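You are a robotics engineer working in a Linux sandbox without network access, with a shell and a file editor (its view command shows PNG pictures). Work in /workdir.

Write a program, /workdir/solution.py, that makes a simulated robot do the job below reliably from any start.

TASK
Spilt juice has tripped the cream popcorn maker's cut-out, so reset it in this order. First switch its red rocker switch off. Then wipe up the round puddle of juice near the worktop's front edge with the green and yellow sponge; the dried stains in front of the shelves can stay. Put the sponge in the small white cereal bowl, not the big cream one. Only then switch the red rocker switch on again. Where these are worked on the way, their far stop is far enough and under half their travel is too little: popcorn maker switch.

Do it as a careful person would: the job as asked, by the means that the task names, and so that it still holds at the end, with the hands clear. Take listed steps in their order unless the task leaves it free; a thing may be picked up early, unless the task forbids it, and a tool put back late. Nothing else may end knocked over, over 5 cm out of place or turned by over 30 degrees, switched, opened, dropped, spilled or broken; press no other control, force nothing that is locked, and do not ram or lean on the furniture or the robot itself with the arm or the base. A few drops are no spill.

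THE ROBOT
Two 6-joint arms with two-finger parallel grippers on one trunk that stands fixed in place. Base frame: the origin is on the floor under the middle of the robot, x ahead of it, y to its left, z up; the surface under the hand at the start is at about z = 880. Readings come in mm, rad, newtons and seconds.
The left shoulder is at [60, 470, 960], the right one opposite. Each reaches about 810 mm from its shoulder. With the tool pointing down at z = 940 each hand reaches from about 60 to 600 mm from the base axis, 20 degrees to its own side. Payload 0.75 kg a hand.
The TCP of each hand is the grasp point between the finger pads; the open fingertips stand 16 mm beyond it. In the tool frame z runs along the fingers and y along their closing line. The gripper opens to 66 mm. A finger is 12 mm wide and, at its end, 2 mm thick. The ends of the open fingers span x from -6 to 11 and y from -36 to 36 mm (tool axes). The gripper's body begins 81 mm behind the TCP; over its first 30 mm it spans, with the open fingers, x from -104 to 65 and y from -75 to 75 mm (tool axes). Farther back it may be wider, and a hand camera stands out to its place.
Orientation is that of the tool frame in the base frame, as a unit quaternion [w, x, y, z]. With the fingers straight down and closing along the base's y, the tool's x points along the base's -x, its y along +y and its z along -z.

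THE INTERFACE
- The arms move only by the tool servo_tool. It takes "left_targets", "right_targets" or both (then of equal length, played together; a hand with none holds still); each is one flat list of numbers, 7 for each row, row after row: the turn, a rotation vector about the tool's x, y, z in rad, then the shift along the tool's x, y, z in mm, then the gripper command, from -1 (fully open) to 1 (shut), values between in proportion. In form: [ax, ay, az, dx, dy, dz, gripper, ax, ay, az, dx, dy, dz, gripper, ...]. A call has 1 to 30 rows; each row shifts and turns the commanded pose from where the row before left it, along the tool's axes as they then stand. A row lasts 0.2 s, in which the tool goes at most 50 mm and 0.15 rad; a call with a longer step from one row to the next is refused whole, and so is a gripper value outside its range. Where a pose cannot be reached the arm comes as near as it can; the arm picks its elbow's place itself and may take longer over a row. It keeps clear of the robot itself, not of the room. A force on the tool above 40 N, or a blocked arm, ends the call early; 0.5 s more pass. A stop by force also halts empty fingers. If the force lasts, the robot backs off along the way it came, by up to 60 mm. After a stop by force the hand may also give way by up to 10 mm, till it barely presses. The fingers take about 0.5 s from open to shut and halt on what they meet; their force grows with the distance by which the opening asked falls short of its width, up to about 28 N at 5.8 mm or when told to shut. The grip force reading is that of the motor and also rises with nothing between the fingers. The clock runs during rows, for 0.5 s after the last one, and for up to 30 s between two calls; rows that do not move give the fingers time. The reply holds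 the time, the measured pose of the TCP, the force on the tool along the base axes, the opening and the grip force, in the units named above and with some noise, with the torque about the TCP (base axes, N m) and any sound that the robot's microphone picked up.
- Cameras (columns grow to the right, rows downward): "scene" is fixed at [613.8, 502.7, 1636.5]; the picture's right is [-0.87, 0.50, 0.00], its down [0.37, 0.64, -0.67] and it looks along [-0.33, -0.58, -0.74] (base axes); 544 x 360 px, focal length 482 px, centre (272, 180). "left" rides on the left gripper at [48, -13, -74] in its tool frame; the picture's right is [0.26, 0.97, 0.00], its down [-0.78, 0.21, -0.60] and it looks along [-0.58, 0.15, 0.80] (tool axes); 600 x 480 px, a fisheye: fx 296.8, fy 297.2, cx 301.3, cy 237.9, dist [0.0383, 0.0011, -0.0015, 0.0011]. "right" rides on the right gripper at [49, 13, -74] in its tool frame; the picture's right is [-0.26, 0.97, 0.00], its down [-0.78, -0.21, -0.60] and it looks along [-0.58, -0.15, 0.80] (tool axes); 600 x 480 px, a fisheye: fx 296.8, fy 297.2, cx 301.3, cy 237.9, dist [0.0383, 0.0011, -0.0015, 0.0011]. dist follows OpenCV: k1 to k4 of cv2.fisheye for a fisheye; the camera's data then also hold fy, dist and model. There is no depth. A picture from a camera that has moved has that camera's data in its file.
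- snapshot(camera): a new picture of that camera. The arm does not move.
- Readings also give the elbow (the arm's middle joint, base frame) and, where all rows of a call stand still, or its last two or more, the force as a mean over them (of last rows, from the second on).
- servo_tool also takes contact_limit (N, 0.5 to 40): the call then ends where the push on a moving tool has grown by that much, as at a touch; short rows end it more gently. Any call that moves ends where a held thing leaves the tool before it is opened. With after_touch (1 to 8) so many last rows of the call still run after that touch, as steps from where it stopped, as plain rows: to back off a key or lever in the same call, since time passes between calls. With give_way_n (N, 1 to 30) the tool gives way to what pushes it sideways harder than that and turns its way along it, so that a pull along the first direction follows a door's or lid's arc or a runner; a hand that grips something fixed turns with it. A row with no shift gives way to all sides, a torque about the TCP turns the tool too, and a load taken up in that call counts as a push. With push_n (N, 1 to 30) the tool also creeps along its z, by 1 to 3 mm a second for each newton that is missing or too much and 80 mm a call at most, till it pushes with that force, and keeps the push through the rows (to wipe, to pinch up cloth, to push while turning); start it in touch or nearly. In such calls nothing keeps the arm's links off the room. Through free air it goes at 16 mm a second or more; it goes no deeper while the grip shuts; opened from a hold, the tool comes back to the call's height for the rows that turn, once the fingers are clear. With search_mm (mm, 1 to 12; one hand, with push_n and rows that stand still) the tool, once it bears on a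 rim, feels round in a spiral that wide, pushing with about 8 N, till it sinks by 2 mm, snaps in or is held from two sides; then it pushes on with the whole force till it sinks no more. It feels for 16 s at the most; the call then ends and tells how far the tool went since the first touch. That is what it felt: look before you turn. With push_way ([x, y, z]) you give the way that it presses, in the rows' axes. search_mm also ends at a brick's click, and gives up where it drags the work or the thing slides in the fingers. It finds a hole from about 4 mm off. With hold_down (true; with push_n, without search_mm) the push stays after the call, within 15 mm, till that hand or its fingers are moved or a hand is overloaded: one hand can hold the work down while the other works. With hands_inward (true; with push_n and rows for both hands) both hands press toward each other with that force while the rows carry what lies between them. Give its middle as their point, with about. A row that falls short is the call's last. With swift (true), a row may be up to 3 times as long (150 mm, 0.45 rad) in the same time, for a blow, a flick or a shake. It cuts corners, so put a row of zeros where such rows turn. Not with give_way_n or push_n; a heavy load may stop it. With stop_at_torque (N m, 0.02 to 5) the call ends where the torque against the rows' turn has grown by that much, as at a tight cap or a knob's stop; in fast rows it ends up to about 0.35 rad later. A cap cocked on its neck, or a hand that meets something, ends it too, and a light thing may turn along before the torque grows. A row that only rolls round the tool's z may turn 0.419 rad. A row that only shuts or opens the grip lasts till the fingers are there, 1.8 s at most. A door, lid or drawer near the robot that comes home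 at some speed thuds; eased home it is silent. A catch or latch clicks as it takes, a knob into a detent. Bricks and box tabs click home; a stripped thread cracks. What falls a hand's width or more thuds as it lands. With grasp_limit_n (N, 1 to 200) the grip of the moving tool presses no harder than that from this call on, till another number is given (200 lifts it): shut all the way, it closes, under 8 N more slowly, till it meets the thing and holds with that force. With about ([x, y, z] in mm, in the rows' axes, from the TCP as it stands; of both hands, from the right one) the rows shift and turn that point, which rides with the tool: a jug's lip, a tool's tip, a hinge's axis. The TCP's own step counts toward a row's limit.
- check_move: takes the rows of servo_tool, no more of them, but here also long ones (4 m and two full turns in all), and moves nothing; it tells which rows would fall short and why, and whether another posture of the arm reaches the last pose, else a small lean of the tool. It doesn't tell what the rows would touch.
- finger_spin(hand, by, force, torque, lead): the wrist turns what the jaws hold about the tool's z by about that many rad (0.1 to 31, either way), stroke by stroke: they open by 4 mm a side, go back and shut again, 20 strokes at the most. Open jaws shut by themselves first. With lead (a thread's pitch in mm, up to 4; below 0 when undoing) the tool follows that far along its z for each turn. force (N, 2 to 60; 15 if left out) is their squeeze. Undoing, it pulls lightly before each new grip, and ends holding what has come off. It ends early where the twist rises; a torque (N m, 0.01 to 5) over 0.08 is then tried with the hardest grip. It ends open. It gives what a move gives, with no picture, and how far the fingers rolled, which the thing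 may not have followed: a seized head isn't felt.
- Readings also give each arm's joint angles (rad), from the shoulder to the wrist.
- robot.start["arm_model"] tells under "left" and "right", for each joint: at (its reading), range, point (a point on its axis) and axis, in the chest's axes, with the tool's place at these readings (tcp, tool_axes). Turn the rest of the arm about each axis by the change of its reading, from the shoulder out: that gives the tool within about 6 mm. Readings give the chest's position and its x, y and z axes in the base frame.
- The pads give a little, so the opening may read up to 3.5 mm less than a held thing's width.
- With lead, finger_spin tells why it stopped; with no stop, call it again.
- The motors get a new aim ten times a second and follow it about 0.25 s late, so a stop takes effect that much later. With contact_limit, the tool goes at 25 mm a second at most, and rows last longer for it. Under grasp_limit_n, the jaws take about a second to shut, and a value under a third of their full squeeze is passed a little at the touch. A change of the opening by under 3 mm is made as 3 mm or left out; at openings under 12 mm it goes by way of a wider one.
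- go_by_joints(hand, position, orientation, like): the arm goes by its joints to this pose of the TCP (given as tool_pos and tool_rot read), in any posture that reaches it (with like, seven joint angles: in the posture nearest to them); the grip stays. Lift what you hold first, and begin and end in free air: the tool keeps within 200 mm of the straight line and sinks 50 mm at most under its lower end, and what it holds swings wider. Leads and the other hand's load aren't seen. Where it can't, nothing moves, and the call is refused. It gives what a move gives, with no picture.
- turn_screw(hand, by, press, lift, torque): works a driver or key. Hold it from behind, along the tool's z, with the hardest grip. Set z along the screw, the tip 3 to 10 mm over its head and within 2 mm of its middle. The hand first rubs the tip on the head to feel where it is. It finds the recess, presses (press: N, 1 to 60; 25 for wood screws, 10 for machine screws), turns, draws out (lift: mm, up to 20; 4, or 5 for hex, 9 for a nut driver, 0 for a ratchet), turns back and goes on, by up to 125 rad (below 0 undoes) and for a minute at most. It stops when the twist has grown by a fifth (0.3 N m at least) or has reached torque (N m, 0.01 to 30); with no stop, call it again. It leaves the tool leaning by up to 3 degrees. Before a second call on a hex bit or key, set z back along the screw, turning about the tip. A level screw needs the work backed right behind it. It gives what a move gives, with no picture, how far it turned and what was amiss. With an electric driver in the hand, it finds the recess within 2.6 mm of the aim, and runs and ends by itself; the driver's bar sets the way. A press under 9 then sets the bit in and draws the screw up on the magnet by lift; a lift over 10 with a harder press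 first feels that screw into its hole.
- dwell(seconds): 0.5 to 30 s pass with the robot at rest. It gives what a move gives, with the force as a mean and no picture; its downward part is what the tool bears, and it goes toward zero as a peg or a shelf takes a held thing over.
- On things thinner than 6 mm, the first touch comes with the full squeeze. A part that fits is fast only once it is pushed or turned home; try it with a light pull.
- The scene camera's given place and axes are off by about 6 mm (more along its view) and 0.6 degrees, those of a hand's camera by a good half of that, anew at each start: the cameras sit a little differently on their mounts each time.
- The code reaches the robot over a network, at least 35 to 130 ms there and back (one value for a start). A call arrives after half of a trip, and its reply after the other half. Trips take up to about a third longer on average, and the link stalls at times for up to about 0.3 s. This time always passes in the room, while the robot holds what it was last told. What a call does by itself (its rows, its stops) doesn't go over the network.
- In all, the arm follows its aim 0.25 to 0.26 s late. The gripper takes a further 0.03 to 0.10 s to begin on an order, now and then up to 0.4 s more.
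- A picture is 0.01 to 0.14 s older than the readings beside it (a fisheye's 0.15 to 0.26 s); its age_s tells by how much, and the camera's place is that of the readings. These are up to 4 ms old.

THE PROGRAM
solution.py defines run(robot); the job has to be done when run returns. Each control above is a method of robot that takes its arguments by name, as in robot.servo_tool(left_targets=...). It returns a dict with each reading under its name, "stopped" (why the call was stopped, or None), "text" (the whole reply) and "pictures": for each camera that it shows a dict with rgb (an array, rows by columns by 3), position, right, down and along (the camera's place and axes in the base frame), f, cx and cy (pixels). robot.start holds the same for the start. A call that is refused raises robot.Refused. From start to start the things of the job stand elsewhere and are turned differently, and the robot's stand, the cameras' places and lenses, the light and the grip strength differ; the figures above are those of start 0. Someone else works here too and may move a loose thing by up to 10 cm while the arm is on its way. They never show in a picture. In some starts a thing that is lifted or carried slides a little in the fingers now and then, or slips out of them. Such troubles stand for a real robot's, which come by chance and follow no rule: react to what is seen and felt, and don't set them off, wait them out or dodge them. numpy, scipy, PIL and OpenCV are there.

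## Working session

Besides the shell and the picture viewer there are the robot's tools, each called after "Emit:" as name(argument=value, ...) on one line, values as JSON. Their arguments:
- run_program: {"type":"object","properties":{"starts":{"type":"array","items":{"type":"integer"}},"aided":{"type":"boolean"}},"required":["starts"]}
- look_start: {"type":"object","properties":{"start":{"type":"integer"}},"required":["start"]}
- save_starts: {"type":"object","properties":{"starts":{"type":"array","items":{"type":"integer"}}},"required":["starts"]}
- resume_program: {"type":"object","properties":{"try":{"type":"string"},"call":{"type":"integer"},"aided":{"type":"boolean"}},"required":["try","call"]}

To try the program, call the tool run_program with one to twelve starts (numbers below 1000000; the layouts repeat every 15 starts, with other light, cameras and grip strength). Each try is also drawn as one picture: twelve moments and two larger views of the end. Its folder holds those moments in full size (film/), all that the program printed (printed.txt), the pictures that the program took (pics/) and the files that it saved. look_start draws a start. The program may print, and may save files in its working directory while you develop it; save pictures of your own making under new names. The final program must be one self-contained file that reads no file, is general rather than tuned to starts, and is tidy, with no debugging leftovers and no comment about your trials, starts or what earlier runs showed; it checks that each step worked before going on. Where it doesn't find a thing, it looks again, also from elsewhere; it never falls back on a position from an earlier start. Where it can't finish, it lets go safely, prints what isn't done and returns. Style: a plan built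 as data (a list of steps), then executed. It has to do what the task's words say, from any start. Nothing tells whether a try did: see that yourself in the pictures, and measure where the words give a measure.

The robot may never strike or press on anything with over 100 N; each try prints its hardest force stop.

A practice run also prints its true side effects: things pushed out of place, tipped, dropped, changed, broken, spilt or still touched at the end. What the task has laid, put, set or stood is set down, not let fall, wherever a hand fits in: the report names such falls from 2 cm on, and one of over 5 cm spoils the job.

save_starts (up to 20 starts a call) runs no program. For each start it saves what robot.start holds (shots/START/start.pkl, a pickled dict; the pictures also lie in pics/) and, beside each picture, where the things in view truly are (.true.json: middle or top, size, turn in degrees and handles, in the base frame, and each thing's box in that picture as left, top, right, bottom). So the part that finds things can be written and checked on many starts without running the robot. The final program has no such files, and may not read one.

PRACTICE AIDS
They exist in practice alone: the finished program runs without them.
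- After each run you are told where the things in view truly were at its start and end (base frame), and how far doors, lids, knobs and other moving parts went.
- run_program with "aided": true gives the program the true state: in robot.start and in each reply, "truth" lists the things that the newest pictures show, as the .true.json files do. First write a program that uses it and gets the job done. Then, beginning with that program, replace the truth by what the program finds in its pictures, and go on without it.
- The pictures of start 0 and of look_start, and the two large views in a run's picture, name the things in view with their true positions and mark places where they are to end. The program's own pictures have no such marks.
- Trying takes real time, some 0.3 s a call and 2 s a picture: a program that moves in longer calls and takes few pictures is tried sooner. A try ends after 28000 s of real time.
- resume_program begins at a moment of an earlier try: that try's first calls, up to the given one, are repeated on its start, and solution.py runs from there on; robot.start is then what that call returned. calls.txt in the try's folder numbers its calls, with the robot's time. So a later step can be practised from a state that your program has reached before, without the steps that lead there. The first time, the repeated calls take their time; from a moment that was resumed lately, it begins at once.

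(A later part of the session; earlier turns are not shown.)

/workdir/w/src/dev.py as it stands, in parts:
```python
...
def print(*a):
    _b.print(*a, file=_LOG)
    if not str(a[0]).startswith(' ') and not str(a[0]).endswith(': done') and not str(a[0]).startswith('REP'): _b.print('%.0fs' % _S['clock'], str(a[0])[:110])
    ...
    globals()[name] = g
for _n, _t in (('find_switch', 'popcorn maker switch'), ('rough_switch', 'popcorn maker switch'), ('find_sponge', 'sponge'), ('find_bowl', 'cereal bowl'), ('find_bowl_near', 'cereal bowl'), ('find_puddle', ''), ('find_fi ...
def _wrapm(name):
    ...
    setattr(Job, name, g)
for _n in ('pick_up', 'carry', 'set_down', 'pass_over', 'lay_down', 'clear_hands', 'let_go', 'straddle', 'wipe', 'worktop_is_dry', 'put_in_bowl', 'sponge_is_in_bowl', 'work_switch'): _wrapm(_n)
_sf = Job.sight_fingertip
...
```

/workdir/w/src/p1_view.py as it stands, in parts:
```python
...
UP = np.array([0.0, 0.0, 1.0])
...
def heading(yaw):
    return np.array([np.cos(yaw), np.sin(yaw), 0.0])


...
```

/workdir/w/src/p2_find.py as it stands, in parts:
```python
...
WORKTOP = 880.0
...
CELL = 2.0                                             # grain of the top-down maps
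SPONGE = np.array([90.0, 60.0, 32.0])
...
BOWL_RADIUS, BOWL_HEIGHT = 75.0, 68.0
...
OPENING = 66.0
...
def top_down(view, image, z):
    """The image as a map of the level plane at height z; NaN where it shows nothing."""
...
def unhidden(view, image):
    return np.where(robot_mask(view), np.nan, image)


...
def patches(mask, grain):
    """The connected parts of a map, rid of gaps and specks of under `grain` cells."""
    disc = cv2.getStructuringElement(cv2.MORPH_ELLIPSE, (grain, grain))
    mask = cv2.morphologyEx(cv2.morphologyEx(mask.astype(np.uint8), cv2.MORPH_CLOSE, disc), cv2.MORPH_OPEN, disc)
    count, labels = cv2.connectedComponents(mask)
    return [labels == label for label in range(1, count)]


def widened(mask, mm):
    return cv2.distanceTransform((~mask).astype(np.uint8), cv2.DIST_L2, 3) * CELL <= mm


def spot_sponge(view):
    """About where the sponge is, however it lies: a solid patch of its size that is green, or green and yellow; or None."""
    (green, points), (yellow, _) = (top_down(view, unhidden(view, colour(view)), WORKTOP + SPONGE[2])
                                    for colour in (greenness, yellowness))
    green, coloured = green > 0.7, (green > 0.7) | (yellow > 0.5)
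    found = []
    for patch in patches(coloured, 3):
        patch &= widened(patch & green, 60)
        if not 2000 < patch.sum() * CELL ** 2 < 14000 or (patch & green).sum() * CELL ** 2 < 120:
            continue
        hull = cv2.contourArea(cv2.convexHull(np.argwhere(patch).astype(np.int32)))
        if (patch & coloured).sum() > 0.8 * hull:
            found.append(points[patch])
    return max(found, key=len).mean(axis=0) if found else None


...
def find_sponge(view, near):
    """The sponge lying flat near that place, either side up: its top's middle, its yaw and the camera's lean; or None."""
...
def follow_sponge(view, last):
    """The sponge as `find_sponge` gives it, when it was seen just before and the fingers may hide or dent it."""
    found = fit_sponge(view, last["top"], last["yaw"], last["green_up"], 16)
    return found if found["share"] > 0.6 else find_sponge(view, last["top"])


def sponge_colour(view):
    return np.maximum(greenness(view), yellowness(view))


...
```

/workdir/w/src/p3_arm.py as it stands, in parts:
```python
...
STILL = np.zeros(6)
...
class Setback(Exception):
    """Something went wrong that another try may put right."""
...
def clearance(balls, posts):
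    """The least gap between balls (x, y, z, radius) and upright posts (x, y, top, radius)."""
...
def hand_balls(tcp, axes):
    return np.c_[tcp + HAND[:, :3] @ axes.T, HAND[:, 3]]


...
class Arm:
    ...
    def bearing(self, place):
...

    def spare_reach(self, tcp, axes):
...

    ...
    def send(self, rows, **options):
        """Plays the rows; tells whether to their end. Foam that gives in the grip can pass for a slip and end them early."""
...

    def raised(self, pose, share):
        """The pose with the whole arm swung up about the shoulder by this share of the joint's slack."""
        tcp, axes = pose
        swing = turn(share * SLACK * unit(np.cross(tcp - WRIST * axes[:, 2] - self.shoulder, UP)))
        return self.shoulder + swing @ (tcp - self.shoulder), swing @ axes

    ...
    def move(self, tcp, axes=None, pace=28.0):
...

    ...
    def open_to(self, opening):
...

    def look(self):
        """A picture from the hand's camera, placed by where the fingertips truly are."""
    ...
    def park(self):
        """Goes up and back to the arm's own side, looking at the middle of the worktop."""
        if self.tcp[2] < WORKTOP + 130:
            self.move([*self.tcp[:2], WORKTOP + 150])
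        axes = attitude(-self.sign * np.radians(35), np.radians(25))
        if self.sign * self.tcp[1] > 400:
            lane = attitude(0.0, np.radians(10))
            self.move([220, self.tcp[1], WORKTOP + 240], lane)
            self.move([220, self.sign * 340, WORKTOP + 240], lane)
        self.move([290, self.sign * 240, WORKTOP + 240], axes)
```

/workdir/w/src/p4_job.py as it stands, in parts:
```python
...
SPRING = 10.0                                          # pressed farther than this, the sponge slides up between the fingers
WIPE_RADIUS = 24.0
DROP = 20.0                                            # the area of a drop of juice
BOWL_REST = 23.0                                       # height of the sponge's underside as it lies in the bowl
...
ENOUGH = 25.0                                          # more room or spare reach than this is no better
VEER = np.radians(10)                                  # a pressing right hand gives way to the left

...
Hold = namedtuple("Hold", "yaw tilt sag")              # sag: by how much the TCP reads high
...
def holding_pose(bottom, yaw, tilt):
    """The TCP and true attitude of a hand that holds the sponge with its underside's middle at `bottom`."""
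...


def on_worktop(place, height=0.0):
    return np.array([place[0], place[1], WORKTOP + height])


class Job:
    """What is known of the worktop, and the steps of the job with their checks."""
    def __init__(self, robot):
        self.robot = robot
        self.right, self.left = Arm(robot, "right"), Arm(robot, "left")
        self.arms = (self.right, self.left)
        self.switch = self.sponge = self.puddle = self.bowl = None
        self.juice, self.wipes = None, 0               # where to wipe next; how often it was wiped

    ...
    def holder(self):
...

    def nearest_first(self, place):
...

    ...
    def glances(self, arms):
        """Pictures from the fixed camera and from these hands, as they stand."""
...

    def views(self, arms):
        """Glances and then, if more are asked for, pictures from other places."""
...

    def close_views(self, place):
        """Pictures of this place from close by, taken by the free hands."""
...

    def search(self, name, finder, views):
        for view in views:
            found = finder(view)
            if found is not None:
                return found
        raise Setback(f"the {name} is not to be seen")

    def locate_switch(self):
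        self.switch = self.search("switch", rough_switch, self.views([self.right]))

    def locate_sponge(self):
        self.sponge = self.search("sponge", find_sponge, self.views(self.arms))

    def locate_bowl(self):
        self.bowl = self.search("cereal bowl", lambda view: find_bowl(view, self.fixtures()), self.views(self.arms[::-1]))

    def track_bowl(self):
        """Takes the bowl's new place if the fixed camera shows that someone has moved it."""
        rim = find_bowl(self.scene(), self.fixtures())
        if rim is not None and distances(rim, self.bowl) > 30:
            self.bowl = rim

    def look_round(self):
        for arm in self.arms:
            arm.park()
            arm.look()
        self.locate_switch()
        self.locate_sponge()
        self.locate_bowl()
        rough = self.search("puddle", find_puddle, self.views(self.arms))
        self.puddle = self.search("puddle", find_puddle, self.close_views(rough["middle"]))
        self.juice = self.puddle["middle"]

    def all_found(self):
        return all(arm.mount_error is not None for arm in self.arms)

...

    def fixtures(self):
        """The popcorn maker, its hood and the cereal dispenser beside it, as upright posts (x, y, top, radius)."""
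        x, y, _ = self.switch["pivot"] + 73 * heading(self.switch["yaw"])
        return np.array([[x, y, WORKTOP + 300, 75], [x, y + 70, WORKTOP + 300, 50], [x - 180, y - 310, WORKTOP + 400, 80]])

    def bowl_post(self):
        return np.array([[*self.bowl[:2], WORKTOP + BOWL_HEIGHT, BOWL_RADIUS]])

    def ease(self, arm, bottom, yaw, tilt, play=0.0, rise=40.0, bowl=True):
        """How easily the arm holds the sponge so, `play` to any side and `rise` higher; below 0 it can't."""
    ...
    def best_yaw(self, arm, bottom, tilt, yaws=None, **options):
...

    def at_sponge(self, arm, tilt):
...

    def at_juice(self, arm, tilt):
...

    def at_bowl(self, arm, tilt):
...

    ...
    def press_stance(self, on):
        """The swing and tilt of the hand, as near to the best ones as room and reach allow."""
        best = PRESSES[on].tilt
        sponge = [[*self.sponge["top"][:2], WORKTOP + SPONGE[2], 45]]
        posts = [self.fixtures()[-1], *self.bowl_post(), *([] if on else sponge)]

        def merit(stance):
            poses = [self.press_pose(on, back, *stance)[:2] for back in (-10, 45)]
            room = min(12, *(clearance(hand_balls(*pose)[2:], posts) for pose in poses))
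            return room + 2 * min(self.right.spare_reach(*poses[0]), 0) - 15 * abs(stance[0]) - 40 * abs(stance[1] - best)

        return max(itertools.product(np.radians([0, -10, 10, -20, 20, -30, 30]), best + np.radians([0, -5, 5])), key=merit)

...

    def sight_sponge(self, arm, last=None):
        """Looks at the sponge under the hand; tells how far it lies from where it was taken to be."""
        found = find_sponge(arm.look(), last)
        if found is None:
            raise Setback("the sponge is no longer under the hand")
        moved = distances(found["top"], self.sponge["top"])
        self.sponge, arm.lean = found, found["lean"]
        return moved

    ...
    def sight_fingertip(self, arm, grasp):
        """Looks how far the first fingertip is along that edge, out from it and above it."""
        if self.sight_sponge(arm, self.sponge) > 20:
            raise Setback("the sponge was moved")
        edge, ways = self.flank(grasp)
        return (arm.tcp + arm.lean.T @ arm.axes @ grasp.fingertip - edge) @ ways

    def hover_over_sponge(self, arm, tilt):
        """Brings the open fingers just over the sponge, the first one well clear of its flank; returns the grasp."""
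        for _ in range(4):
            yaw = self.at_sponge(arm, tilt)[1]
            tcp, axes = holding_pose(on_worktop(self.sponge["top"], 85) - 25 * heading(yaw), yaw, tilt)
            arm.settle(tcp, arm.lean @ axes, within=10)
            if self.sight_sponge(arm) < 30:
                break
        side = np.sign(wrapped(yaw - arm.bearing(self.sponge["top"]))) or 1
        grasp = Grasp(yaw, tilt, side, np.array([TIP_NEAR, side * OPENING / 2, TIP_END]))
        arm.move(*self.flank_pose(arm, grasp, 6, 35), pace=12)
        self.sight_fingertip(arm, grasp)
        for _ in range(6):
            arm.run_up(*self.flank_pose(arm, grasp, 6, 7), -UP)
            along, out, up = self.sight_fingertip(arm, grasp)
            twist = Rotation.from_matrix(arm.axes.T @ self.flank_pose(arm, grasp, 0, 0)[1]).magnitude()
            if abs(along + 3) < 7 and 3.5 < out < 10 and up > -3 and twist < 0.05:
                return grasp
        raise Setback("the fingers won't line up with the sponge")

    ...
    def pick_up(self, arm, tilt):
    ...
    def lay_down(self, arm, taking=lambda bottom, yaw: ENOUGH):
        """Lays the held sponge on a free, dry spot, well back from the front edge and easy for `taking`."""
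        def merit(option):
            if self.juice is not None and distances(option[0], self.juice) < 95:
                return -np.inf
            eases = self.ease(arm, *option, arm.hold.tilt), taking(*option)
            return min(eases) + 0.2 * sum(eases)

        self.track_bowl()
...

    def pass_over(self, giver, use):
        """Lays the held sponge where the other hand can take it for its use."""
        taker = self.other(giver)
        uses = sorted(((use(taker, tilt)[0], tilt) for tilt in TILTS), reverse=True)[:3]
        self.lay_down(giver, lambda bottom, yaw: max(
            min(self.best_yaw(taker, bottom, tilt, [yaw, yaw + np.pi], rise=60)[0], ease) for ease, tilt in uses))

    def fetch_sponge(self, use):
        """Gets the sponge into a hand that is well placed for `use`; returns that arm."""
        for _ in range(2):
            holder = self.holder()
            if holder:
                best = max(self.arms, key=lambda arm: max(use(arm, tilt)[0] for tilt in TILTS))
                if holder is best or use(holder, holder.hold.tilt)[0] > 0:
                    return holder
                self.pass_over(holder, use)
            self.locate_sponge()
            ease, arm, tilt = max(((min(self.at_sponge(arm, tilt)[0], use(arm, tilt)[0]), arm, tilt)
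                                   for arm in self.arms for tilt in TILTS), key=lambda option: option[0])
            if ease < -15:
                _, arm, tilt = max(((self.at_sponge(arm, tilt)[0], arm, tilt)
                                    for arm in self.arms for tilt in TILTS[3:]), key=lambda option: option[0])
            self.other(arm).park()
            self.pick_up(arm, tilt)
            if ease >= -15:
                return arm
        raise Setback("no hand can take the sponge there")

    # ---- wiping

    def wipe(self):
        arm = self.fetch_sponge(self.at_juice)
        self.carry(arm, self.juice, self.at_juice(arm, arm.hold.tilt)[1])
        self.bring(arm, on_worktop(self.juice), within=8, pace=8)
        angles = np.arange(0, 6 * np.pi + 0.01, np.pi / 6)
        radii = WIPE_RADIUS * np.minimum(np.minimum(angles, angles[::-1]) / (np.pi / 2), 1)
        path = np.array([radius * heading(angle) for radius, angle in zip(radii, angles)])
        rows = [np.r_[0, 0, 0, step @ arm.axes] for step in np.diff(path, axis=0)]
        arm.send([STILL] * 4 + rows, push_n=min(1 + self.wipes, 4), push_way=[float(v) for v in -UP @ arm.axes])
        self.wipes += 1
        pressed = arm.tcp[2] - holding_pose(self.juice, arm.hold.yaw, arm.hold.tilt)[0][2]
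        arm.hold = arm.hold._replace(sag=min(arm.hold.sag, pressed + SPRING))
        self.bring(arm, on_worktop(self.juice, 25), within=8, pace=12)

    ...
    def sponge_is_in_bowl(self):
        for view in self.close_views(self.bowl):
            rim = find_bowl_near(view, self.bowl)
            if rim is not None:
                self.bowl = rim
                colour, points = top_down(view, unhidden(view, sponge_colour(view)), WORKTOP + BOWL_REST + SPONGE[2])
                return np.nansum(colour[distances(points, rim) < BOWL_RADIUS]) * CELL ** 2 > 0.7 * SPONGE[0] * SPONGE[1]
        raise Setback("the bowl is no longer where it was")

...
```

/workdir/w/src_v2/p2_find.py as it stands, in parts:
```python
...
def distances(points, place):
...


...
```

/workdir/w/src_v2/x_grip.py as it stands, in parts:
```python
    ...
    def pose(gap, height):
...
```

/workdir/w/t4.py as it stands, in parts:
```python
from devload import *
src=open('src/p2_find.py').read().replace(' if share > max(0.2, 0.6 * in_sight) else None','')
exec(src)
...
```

View /tmp/a.png

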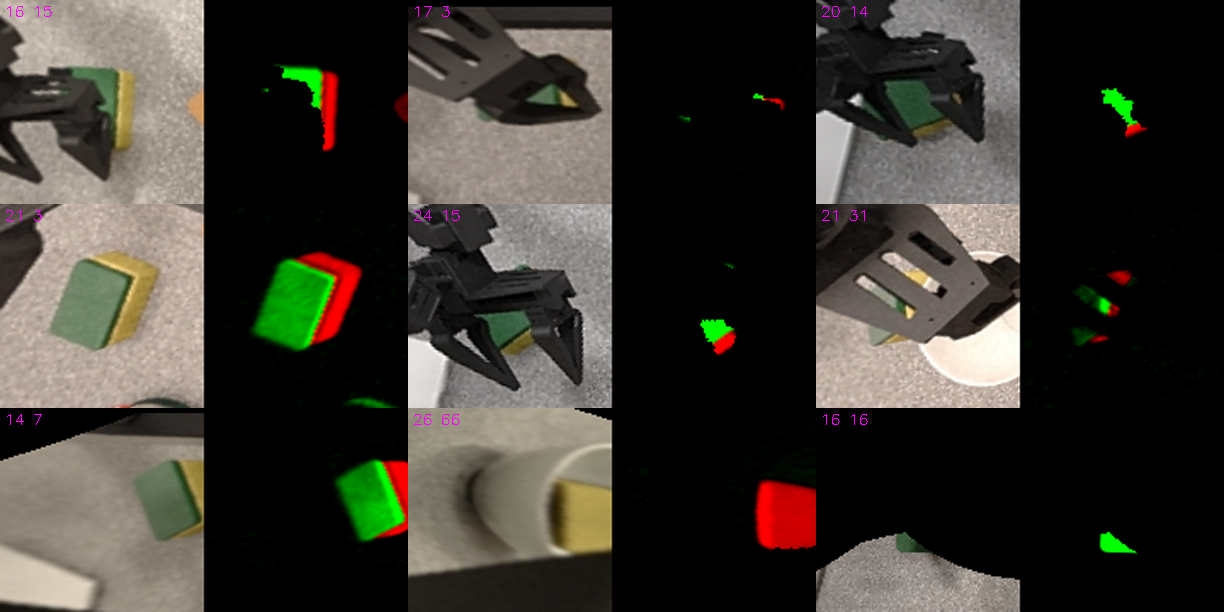

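```bash
cd /workdir/w; python3 - <<'EOF'
def rep(a,b,n=1):
    global s
    assert s.count(a)==n,(a,s.count(a))
    s=s.replace(a,b)
def between(a,b,new):
    global s
    i=s.index(a); j=s.index(b,i); s=s[:i]+new+s[j:]
p='src/p2_find.py'; s=open(p).read()
rep('''    green, coloured = green > 0.7, (green > 0.7) | (yellow > 0.5)
    found = []
    for patch in patches(coloured, 3):''','''    green, coloured = green > 0.45, green + yellow > 0.4
    found = []
    for patch in patches(coloured, 5):''')
rep('''cv2.DIST_L2, 3) * CELL <= mm''','''cv2.DIST_L2, 3) <= mm / CELL''')
open(p,'w').write(s)

p='src/p4_job.py'; s=open(p).read()
between('    def search(','    def locate_bowl','''    def search(self, name, finder, views):
        found = first_found(finder, views)
        if found is None:
            raise Setback(f"the {name} is not to be seen")
        return found

    def locate_switch(self):
        self.switch = self.search("switch", rough_switch, self.views([self.right]))

    def locate_sponge(self):
        """Finds the sponge; if it isn't lying flat with room for a hand, drags it free and looks again."""
        for attempt in range(4):
            for arm in self.arms:
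                arm.park()
            spot = self.search("sponge", spot_sponge, self.views(self.arms))
            found = first_found(lambda view: find_sponge(view, spot), itertools.chain(self.glances([]), self.close_views(spot)))
            if found:
                self.sponge = found
                if max(self.at_sponge(arm, tilt)[0] for arm in self.arms for tilt in TILTS) > CRAMPED:
                    return
            self.drag_free(spot, np.radians(40) * (-1) ** attempt * min(attempt, 1))
        raise Setback("the sponge won't lie flat in the open")

''')
rep('''        self.locate_sponge()
        self.locate_bowl()
''','''        self.locate_bowl()
''')
rep('''        self.juice = self.puddle["middle"]

''','''        self.juice = self.puddle["middle"]
        self.sponge = {"top": self.search("sponge", spot_sponge, self.views(self.arms))}

''')
rep('''def on_worktop(''','''def first_found(finder, views):
    return next((found for found in map(finder, views) if found is not None), None)


def on_worktop(''')
between('    def fixtures','    def bowl_post','''    def fixtures(self):
        """The popcorn maker and what stands round it, as upright posts (x, y, top, radius)."""
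        x, y, _ = self.switch["pivot"] + 73 * heading(self.switch["yaw"])
        return np.array(list(KEEP_OUT.values())) + [x, y, WORKTOP, 0]

''')
rep('''VEER = np.radians(10) ''','''CRAMPED = -15.0                                        # the least ease at which a hand is sent
KEEP_OUT = {"maker": (0, 0, 300, 75), "hood": (0, 70, 300, 50),        # upright posts: x, y from the maker, height, radius
            "dispenser": (-180, -310, 400, 80), "jar": (-98, 430, 100, 33)}
VEER = np.radians(10) ''')
rep('''[self.fixtures()[-1], *self.bowl_post()''','''[*self.fixtures()[2:], *self.bowl_post()''')
rep('''    def sight_sponge(self, arm, last=None):
        """Looks at the sponge under the hand; tells how far it lies from where it was taken to be."""
        found = find_sponge(arm.look(), last)
''','''    def drag_free(self, spot, swing):
        """Presses the shut fingertips on the sponge and draws it toward the open worktop, which lays it flat."""
        arm = self.nearest_first(spot)[0]
        for view in itertools.islice(self.close_views(spot), 1):
            spot = self.search("sponge", spot_sponge, [view])
        posts = np.r_[self.fixtures(), self.bowl_post()]

        def openness(yaw):
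            end = on_worktop(spot) + DRAG * heading(yaw)
            return min(clearance([[*(end + spot) / 2 * [1, 1, 0], 0]], posts), 70) - 0.2 * distances(end, self.puddle["middle"])

        way = heading(max(np.radians(np.arange(0, 360, 20)), key=openness) + swing)
        poses = [holding_pose(on_worktop(spot, 12), arm.bearing(spot) + twist, tilt)
                 for tilt in TILTS for twist in np.radians([0, 45, -45, 90, -90])]
        tcp, axes = next((pose for pose in poses if arm.spare_reach(pose[0] + 70 * UP, pose[1]) > 0
                          and clearance(hand_balls(*pose)[6:], posts) > 5), (None, None))
        if tcp is None:
            raise Setback("no hand can get at the sponge")
        arm.open_to(0)
        arm.move(tcp + 70 * UP, axes)
        arm.move(tcp, axes, pace=8)
        arm.rub([DRAG / 12 * way] * 12, 1)
        arm.move(arm.tcp + 60 * UP, pace=10)
        arm.open_to(OPENING)

    def sight_sponge(self, arm, again=False):
        """Looks at the sponge under the hand; tells how far it lies from where it was taken to be."""
        found = follow_sponge(arm.look(), self.sponge) if again else find_sponge(arm.look(), self.sponge["top"])
''')
rep('self.sight_sponge(arm, self.sponge) > 20','self.sight_sponge(arm, again=True) > 20')
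rep('''            yaw = self.at_sponge(arm, tilt)[1]
''','''            ease, yaw = self.at_sponge(arm, tilt)
            if ease < 2 * CRAMPED:
                raise Setback("the hand has no room at the sponge")
''')
rep('''WIPE_RADIUS = 24.0
''','''WIPE_RADIUS, DRAG = 24.0, 80.0
''')
rep('''            eases = self.ease(arm, *option, arm.hold.tilt), taking(*option)
            return min(eases) + 0.2 * sum(eases)
''','''            eases = self.ease(arm, *option, arm.hold.tilt), taking(*option)
            return min(eases) + 0.2 * sum(eases) + 5 * min(eases[0], 0)
''')
between('    def pass_over','    # ---- wiping','''    def pass_over(self, giver, use):
        """Lays the held sponge where it can be taken in a way that suits its use."""
        ways = sorted(((use(arm, tilt)[0], arm, tilt) for arm in self.arms for tilt in TILTS), key=lambda way: -way[0])[:4]
        self.lay_down(giver, lambda bottom, yaw: max(
            min(self.best_yaw(arm, bottom, tilt, [yaw, yaw + np.pi], rise=60)[0], ease) for ease, arm, tilt in ways))

    def fetch_sponge(self, use):
        """Gets the sponge into a hand that is well placed for `use`, and if it can be for the bowl too; returns that arm."""
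        def merit(way):
            taking, using = self.at_sponge(*way)[0], use(*way)[0]
            if min(taking, using) < CRAMPED:
                return min(taking, 10) + 20 * way[1] - 100
            return min(taking, using) + ENOUGH * (min(taking, using, self.at_bowl(*way)[0]) > 0)

        for _ in range(3):
            arm = self.holder()
            if arm and use(arm, arm.hold.tilt)[0] > min(0, max(use(*way)[0] for way in self.ways) + CRAMPED):
                return arm
            if arm:
                self.pass_over(arm, use)
            self.locate_sponge()
            arm, tilt = max(self.ways, key=merit)
            self.pick_up(arm, tilt)
            if use(arm, tilt)[0] > CRAMPED:
                return arm
        raise Setback("no hand can take the sponge there")

''')
rep('''        ways = sorted(((use(arm, tilt)[0], arm, tilt) for arm in self.arms for tilt in TILTS), key=lambda way: -way[0])[:4]
        self.lay_down(giver, lambda bottom, yaw: max(
            min(self.best_yaw(arm, bottom, tilt, [yaw, yaw + np.pi], rise=60)[0], ease) for ease, arm, tilt in ways))
''','''        best = sorted(((use(*way)[0], *way) for way in self.ways), key=lambda option: -option[0])[:4]
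        self.lay_down(giver, lambda bottom, yaw: max(
            min(self.best_yaw(arm, bottom, tilt, [yaw, yaw + np.pi], rise=60)[0], ease) for ease, arm, tilt in best))
''')
rep('''if max(self.at_sponge(arm, tilt)[0] for arm in self.arms for tilt in TILTS) > CRAMPED:''','''if max(self.at_sponge(*way)[0] for way in self.ways) > CRAMPED:''')
rep('''        self.switch = self.sponge = self.puddle''','''        self.ways = list(itertools.product(self.arms, TILTS))      # of holding the sponge
        self.switch = self.sponge = self.puddle''')
between('''        rows = [np.r_[0, 0, 0, step @ arm.axes] for step in np.diff''','        self.wipes += 1','''        arm.rub(np.diff(path, axis=0), min(1 + self.wipes, 4))
''')
between('''                colour, points = top_down(view, unhidden(view, sponge_colour''','        raise Setback("the bowl is no longer where','''                colour, points = top_down(view, unhidden(view, sponge_colour(view)), WORKTOP + BOWL_HEIGHT)
                inside, about = ((colour[distances(points, rim) < r] > 0.5).sum() * CELL ** 2 for r in (BOWL_RADIUS, 110))
                return inside > max(0.7 * about, 0.35 * SPONGE[0] * SPONGE[1])
''')
open(p,'w').write(s)

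p='src/p3_arm.py'; s=open(p).read()
rep('''    def raised(''','''    def rub(self, steps, force):
        """Presses down with this force and keeps it up through the steps."""
        rows = [STILL] * 4 + [np.r_[0, 0, 0, step @ self.axes] for step in steps]
        self.send(rows, push_n=force, push_way=[float(part) for part in -UP @ self.axes])

    def raised(''')
rep('''        """Goes up and back to the arm's own side, looking at the middle of the worktop."""
''','''        """Goes up and back to the arm's own side, looking at the middle of the worktop."""
        rest = np.array([290, self.sign * 240, WORKTOP + 240])
        if np.linalg.norm(self.tcp - rest) < 15:
            return
''')
rep('''self.move([290, self.sign * 240, WORKTOP + 240], axes)''','''self.move(rest, axes)''')
open(p,'w').write(s)
p='src/dev.py'; s=open(p).read()
rep("('find_sponge', 'sponge'),","('find_sponge', 'sponge'), ('follow_sponge', 'sponge'), ('spot_sponge', 'sponge'),")
rep("'lay_down',","'lay_down', 'drag_free',")
open(p,'w').write(s)
EOF
OMP_NUM_THREADS=1 timeout 560 python3 t7.py 2>&1 | head -8
cat > t9.py <<'EOF'
import sys,types
src=''.join(open(f'/workdir/w/src/{f}.py').read() for f in ('p1_view','p2_find','p3_arm','p4_job'))
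exec(src)
np.set_printoptions(precision=0,suppress=True)
LAY={0:((575,-110),(431,-191),23,(465,167)),1:((625,-110),(430,-160),177,(381,197)),2:((576,-10),(273,-66),100,(538,230)),4:((625,-110),(324,-216),98,(544,149)),5:((576,-160),(412,-287),111,(467,109)),6:((626,-160),(504,-210),159,(382,69)),7:((626,-60),(351,-141),25,(596,129)),8:((626,-60),(381,-172),38,(635,167)),9:((626,-110),(408,-222),126,(597,91)),10:((576,-110),(350,-223),117,(455,138)),11:((576,-60),(384,-108),12,(346,246)),12:((576,-110),(297,-146),98,(548,160)),14:((576,-160),(274,-213),100,(468,124))}
st={f'{s}_{k}':v for s in ('left','right') for k,v in dict(tool_pos=[0,0,0],tool_rot=[0,0,1,0],finger_gap=66,finger_force=0).items()}
import time
for k,(sw,sp,yaw,bw) in LAY.items():
    j=Job(types.SimpleNamespace(start=st)); j.switch={'pivot':np.array([*sw,931.]),'yaw':0}; j.bowl=np.array([*bw,948.]); j.puddle={'middle':np.array([sw[0]-205,sw[1]+75,880.])}; j.juice=j.puddle['middle']
    j.sponge={'top':np.array([*sp,912.]),'yaw':np.radians(yaw)}; out=[]; t0=time.process_time()
    j.track_bowl=j.locate_sponge=lambda:None
    def pick(arm,tilt): e,y=j.at_sponge(arm,tilt); arm.hold=Hold(y,tilt,0); out.append('pick %s t%.0f e%.0f'%(arm.side[0],np.degrees(tilt),e))
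    def carry(arm,p,y): out.append('lay %s y%.0f e%.0f'%(p[:2],np.degrees(y),j.ease(arm,p,y,arm.hold.tilt))); j.sponge={'top':p+32*UP,'yaw':y}
    def sd(arm,b): arm.hold=None
    j.pick_up,j.carry,j.set_down=pick,carry,sd
    for a in j.arms: a.park=lambda:None
    a=j.fetch_sponge(j.at_juice); out.append('wipe e%.0f'%j.at_juice(a,a.hold.tilt)[0]); j.juice=None
    a=j.fetch_sponge(j.at_bowl); out.append('bowl e%.0f'%j.at_bowl(a,a.hold.tilt)[0])
    print(k,'; '.join(out),'cpu %.1f'%(time.process_time()-t0))
EOF
python3 t9.py
```

```text
scene flat 70 spotted 49 [ 9.9 24.2 39.1] fit 48 [ 9.2 21.4 24.7]
scene odd 18 spotted 8 [19.  19.3 19.4] fit 0 
far flat 80 spotted 56 [19.1 38.8 91.9] fit 54 [ 7.6 15.4 20.4]
far odd 38 spotted 31 [ 18.   45.6 112.1] fit 0 
near flat 59 spotted 43 [ 7.4 13.9 19.8] fit 47 [ 5.   9.4 12.5]
near odd 32 spotted 19 [33.9 69.4 70. ] fit 0 
bad spot [('start14', 7, 'l', 91), ('start21', 33, 'r', 69), ('start21', 39, 'r', 69), ('start21', 45, 'r', 69), ('start21', 51, 'r', 69), ('start21', 57, 'r', 68), ('start21', 63, 'r', 68), ('start21', 69, 'r', 68), ('start21', 75, 'r', 68), ('start26', 66, 'r', 112)]
odd fit []
0 pick r t10 e23; wipe e23; lay [320.  30.] y75 e23; pick l t0 e22; bowl e25 cpu 0.4
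1 pick r t15 e20; wipe e22; lay [370.   0.] y90 e20; pick l t15 e20; bowl e22 cpu 0.4
2 pick l t15 e22; wipe e22; bowl e22 cpu 0.1
4 pick r t15 e18; wipe e22; lay [370.   0.] y90 e20; pick l t15 e20; bowl e22 cpu 0.4
5 pick r t45 e4; wipe e16; bowl e5 cpu 0.0
6 pick r t35 e14; wipe e14; bowl e18 cpu 0.0
7 pick r t25 e19; wipe e20; lay [371. -60.] y90 e18; pick l t30 e18; bowl e19 cpu 0.4
8 pick r t25 e20; wipe e20; lay [371. -60.] y90 e18; pick l t35 e17; bowl e18 cpu 0.4
9 pick r t15 e12; wipe e22; lay [371. -60.] y90 e20; pick l t35 e17; bowl e18 cpu 0.4
10 pick r t50 e1; wipe e15; bowl e3 cpu 0.1
11 pick r t20 e19; wipe e21; lay [321.  60.] y75 e21; pick l t0 e22; bowl e25 cpu 0.4
12 pick l t35 e17; wipe e18; bowl e18 cpu 0.1
14 pick l t50 e12; wipe e14; bowl e15 cpu 0.1
```

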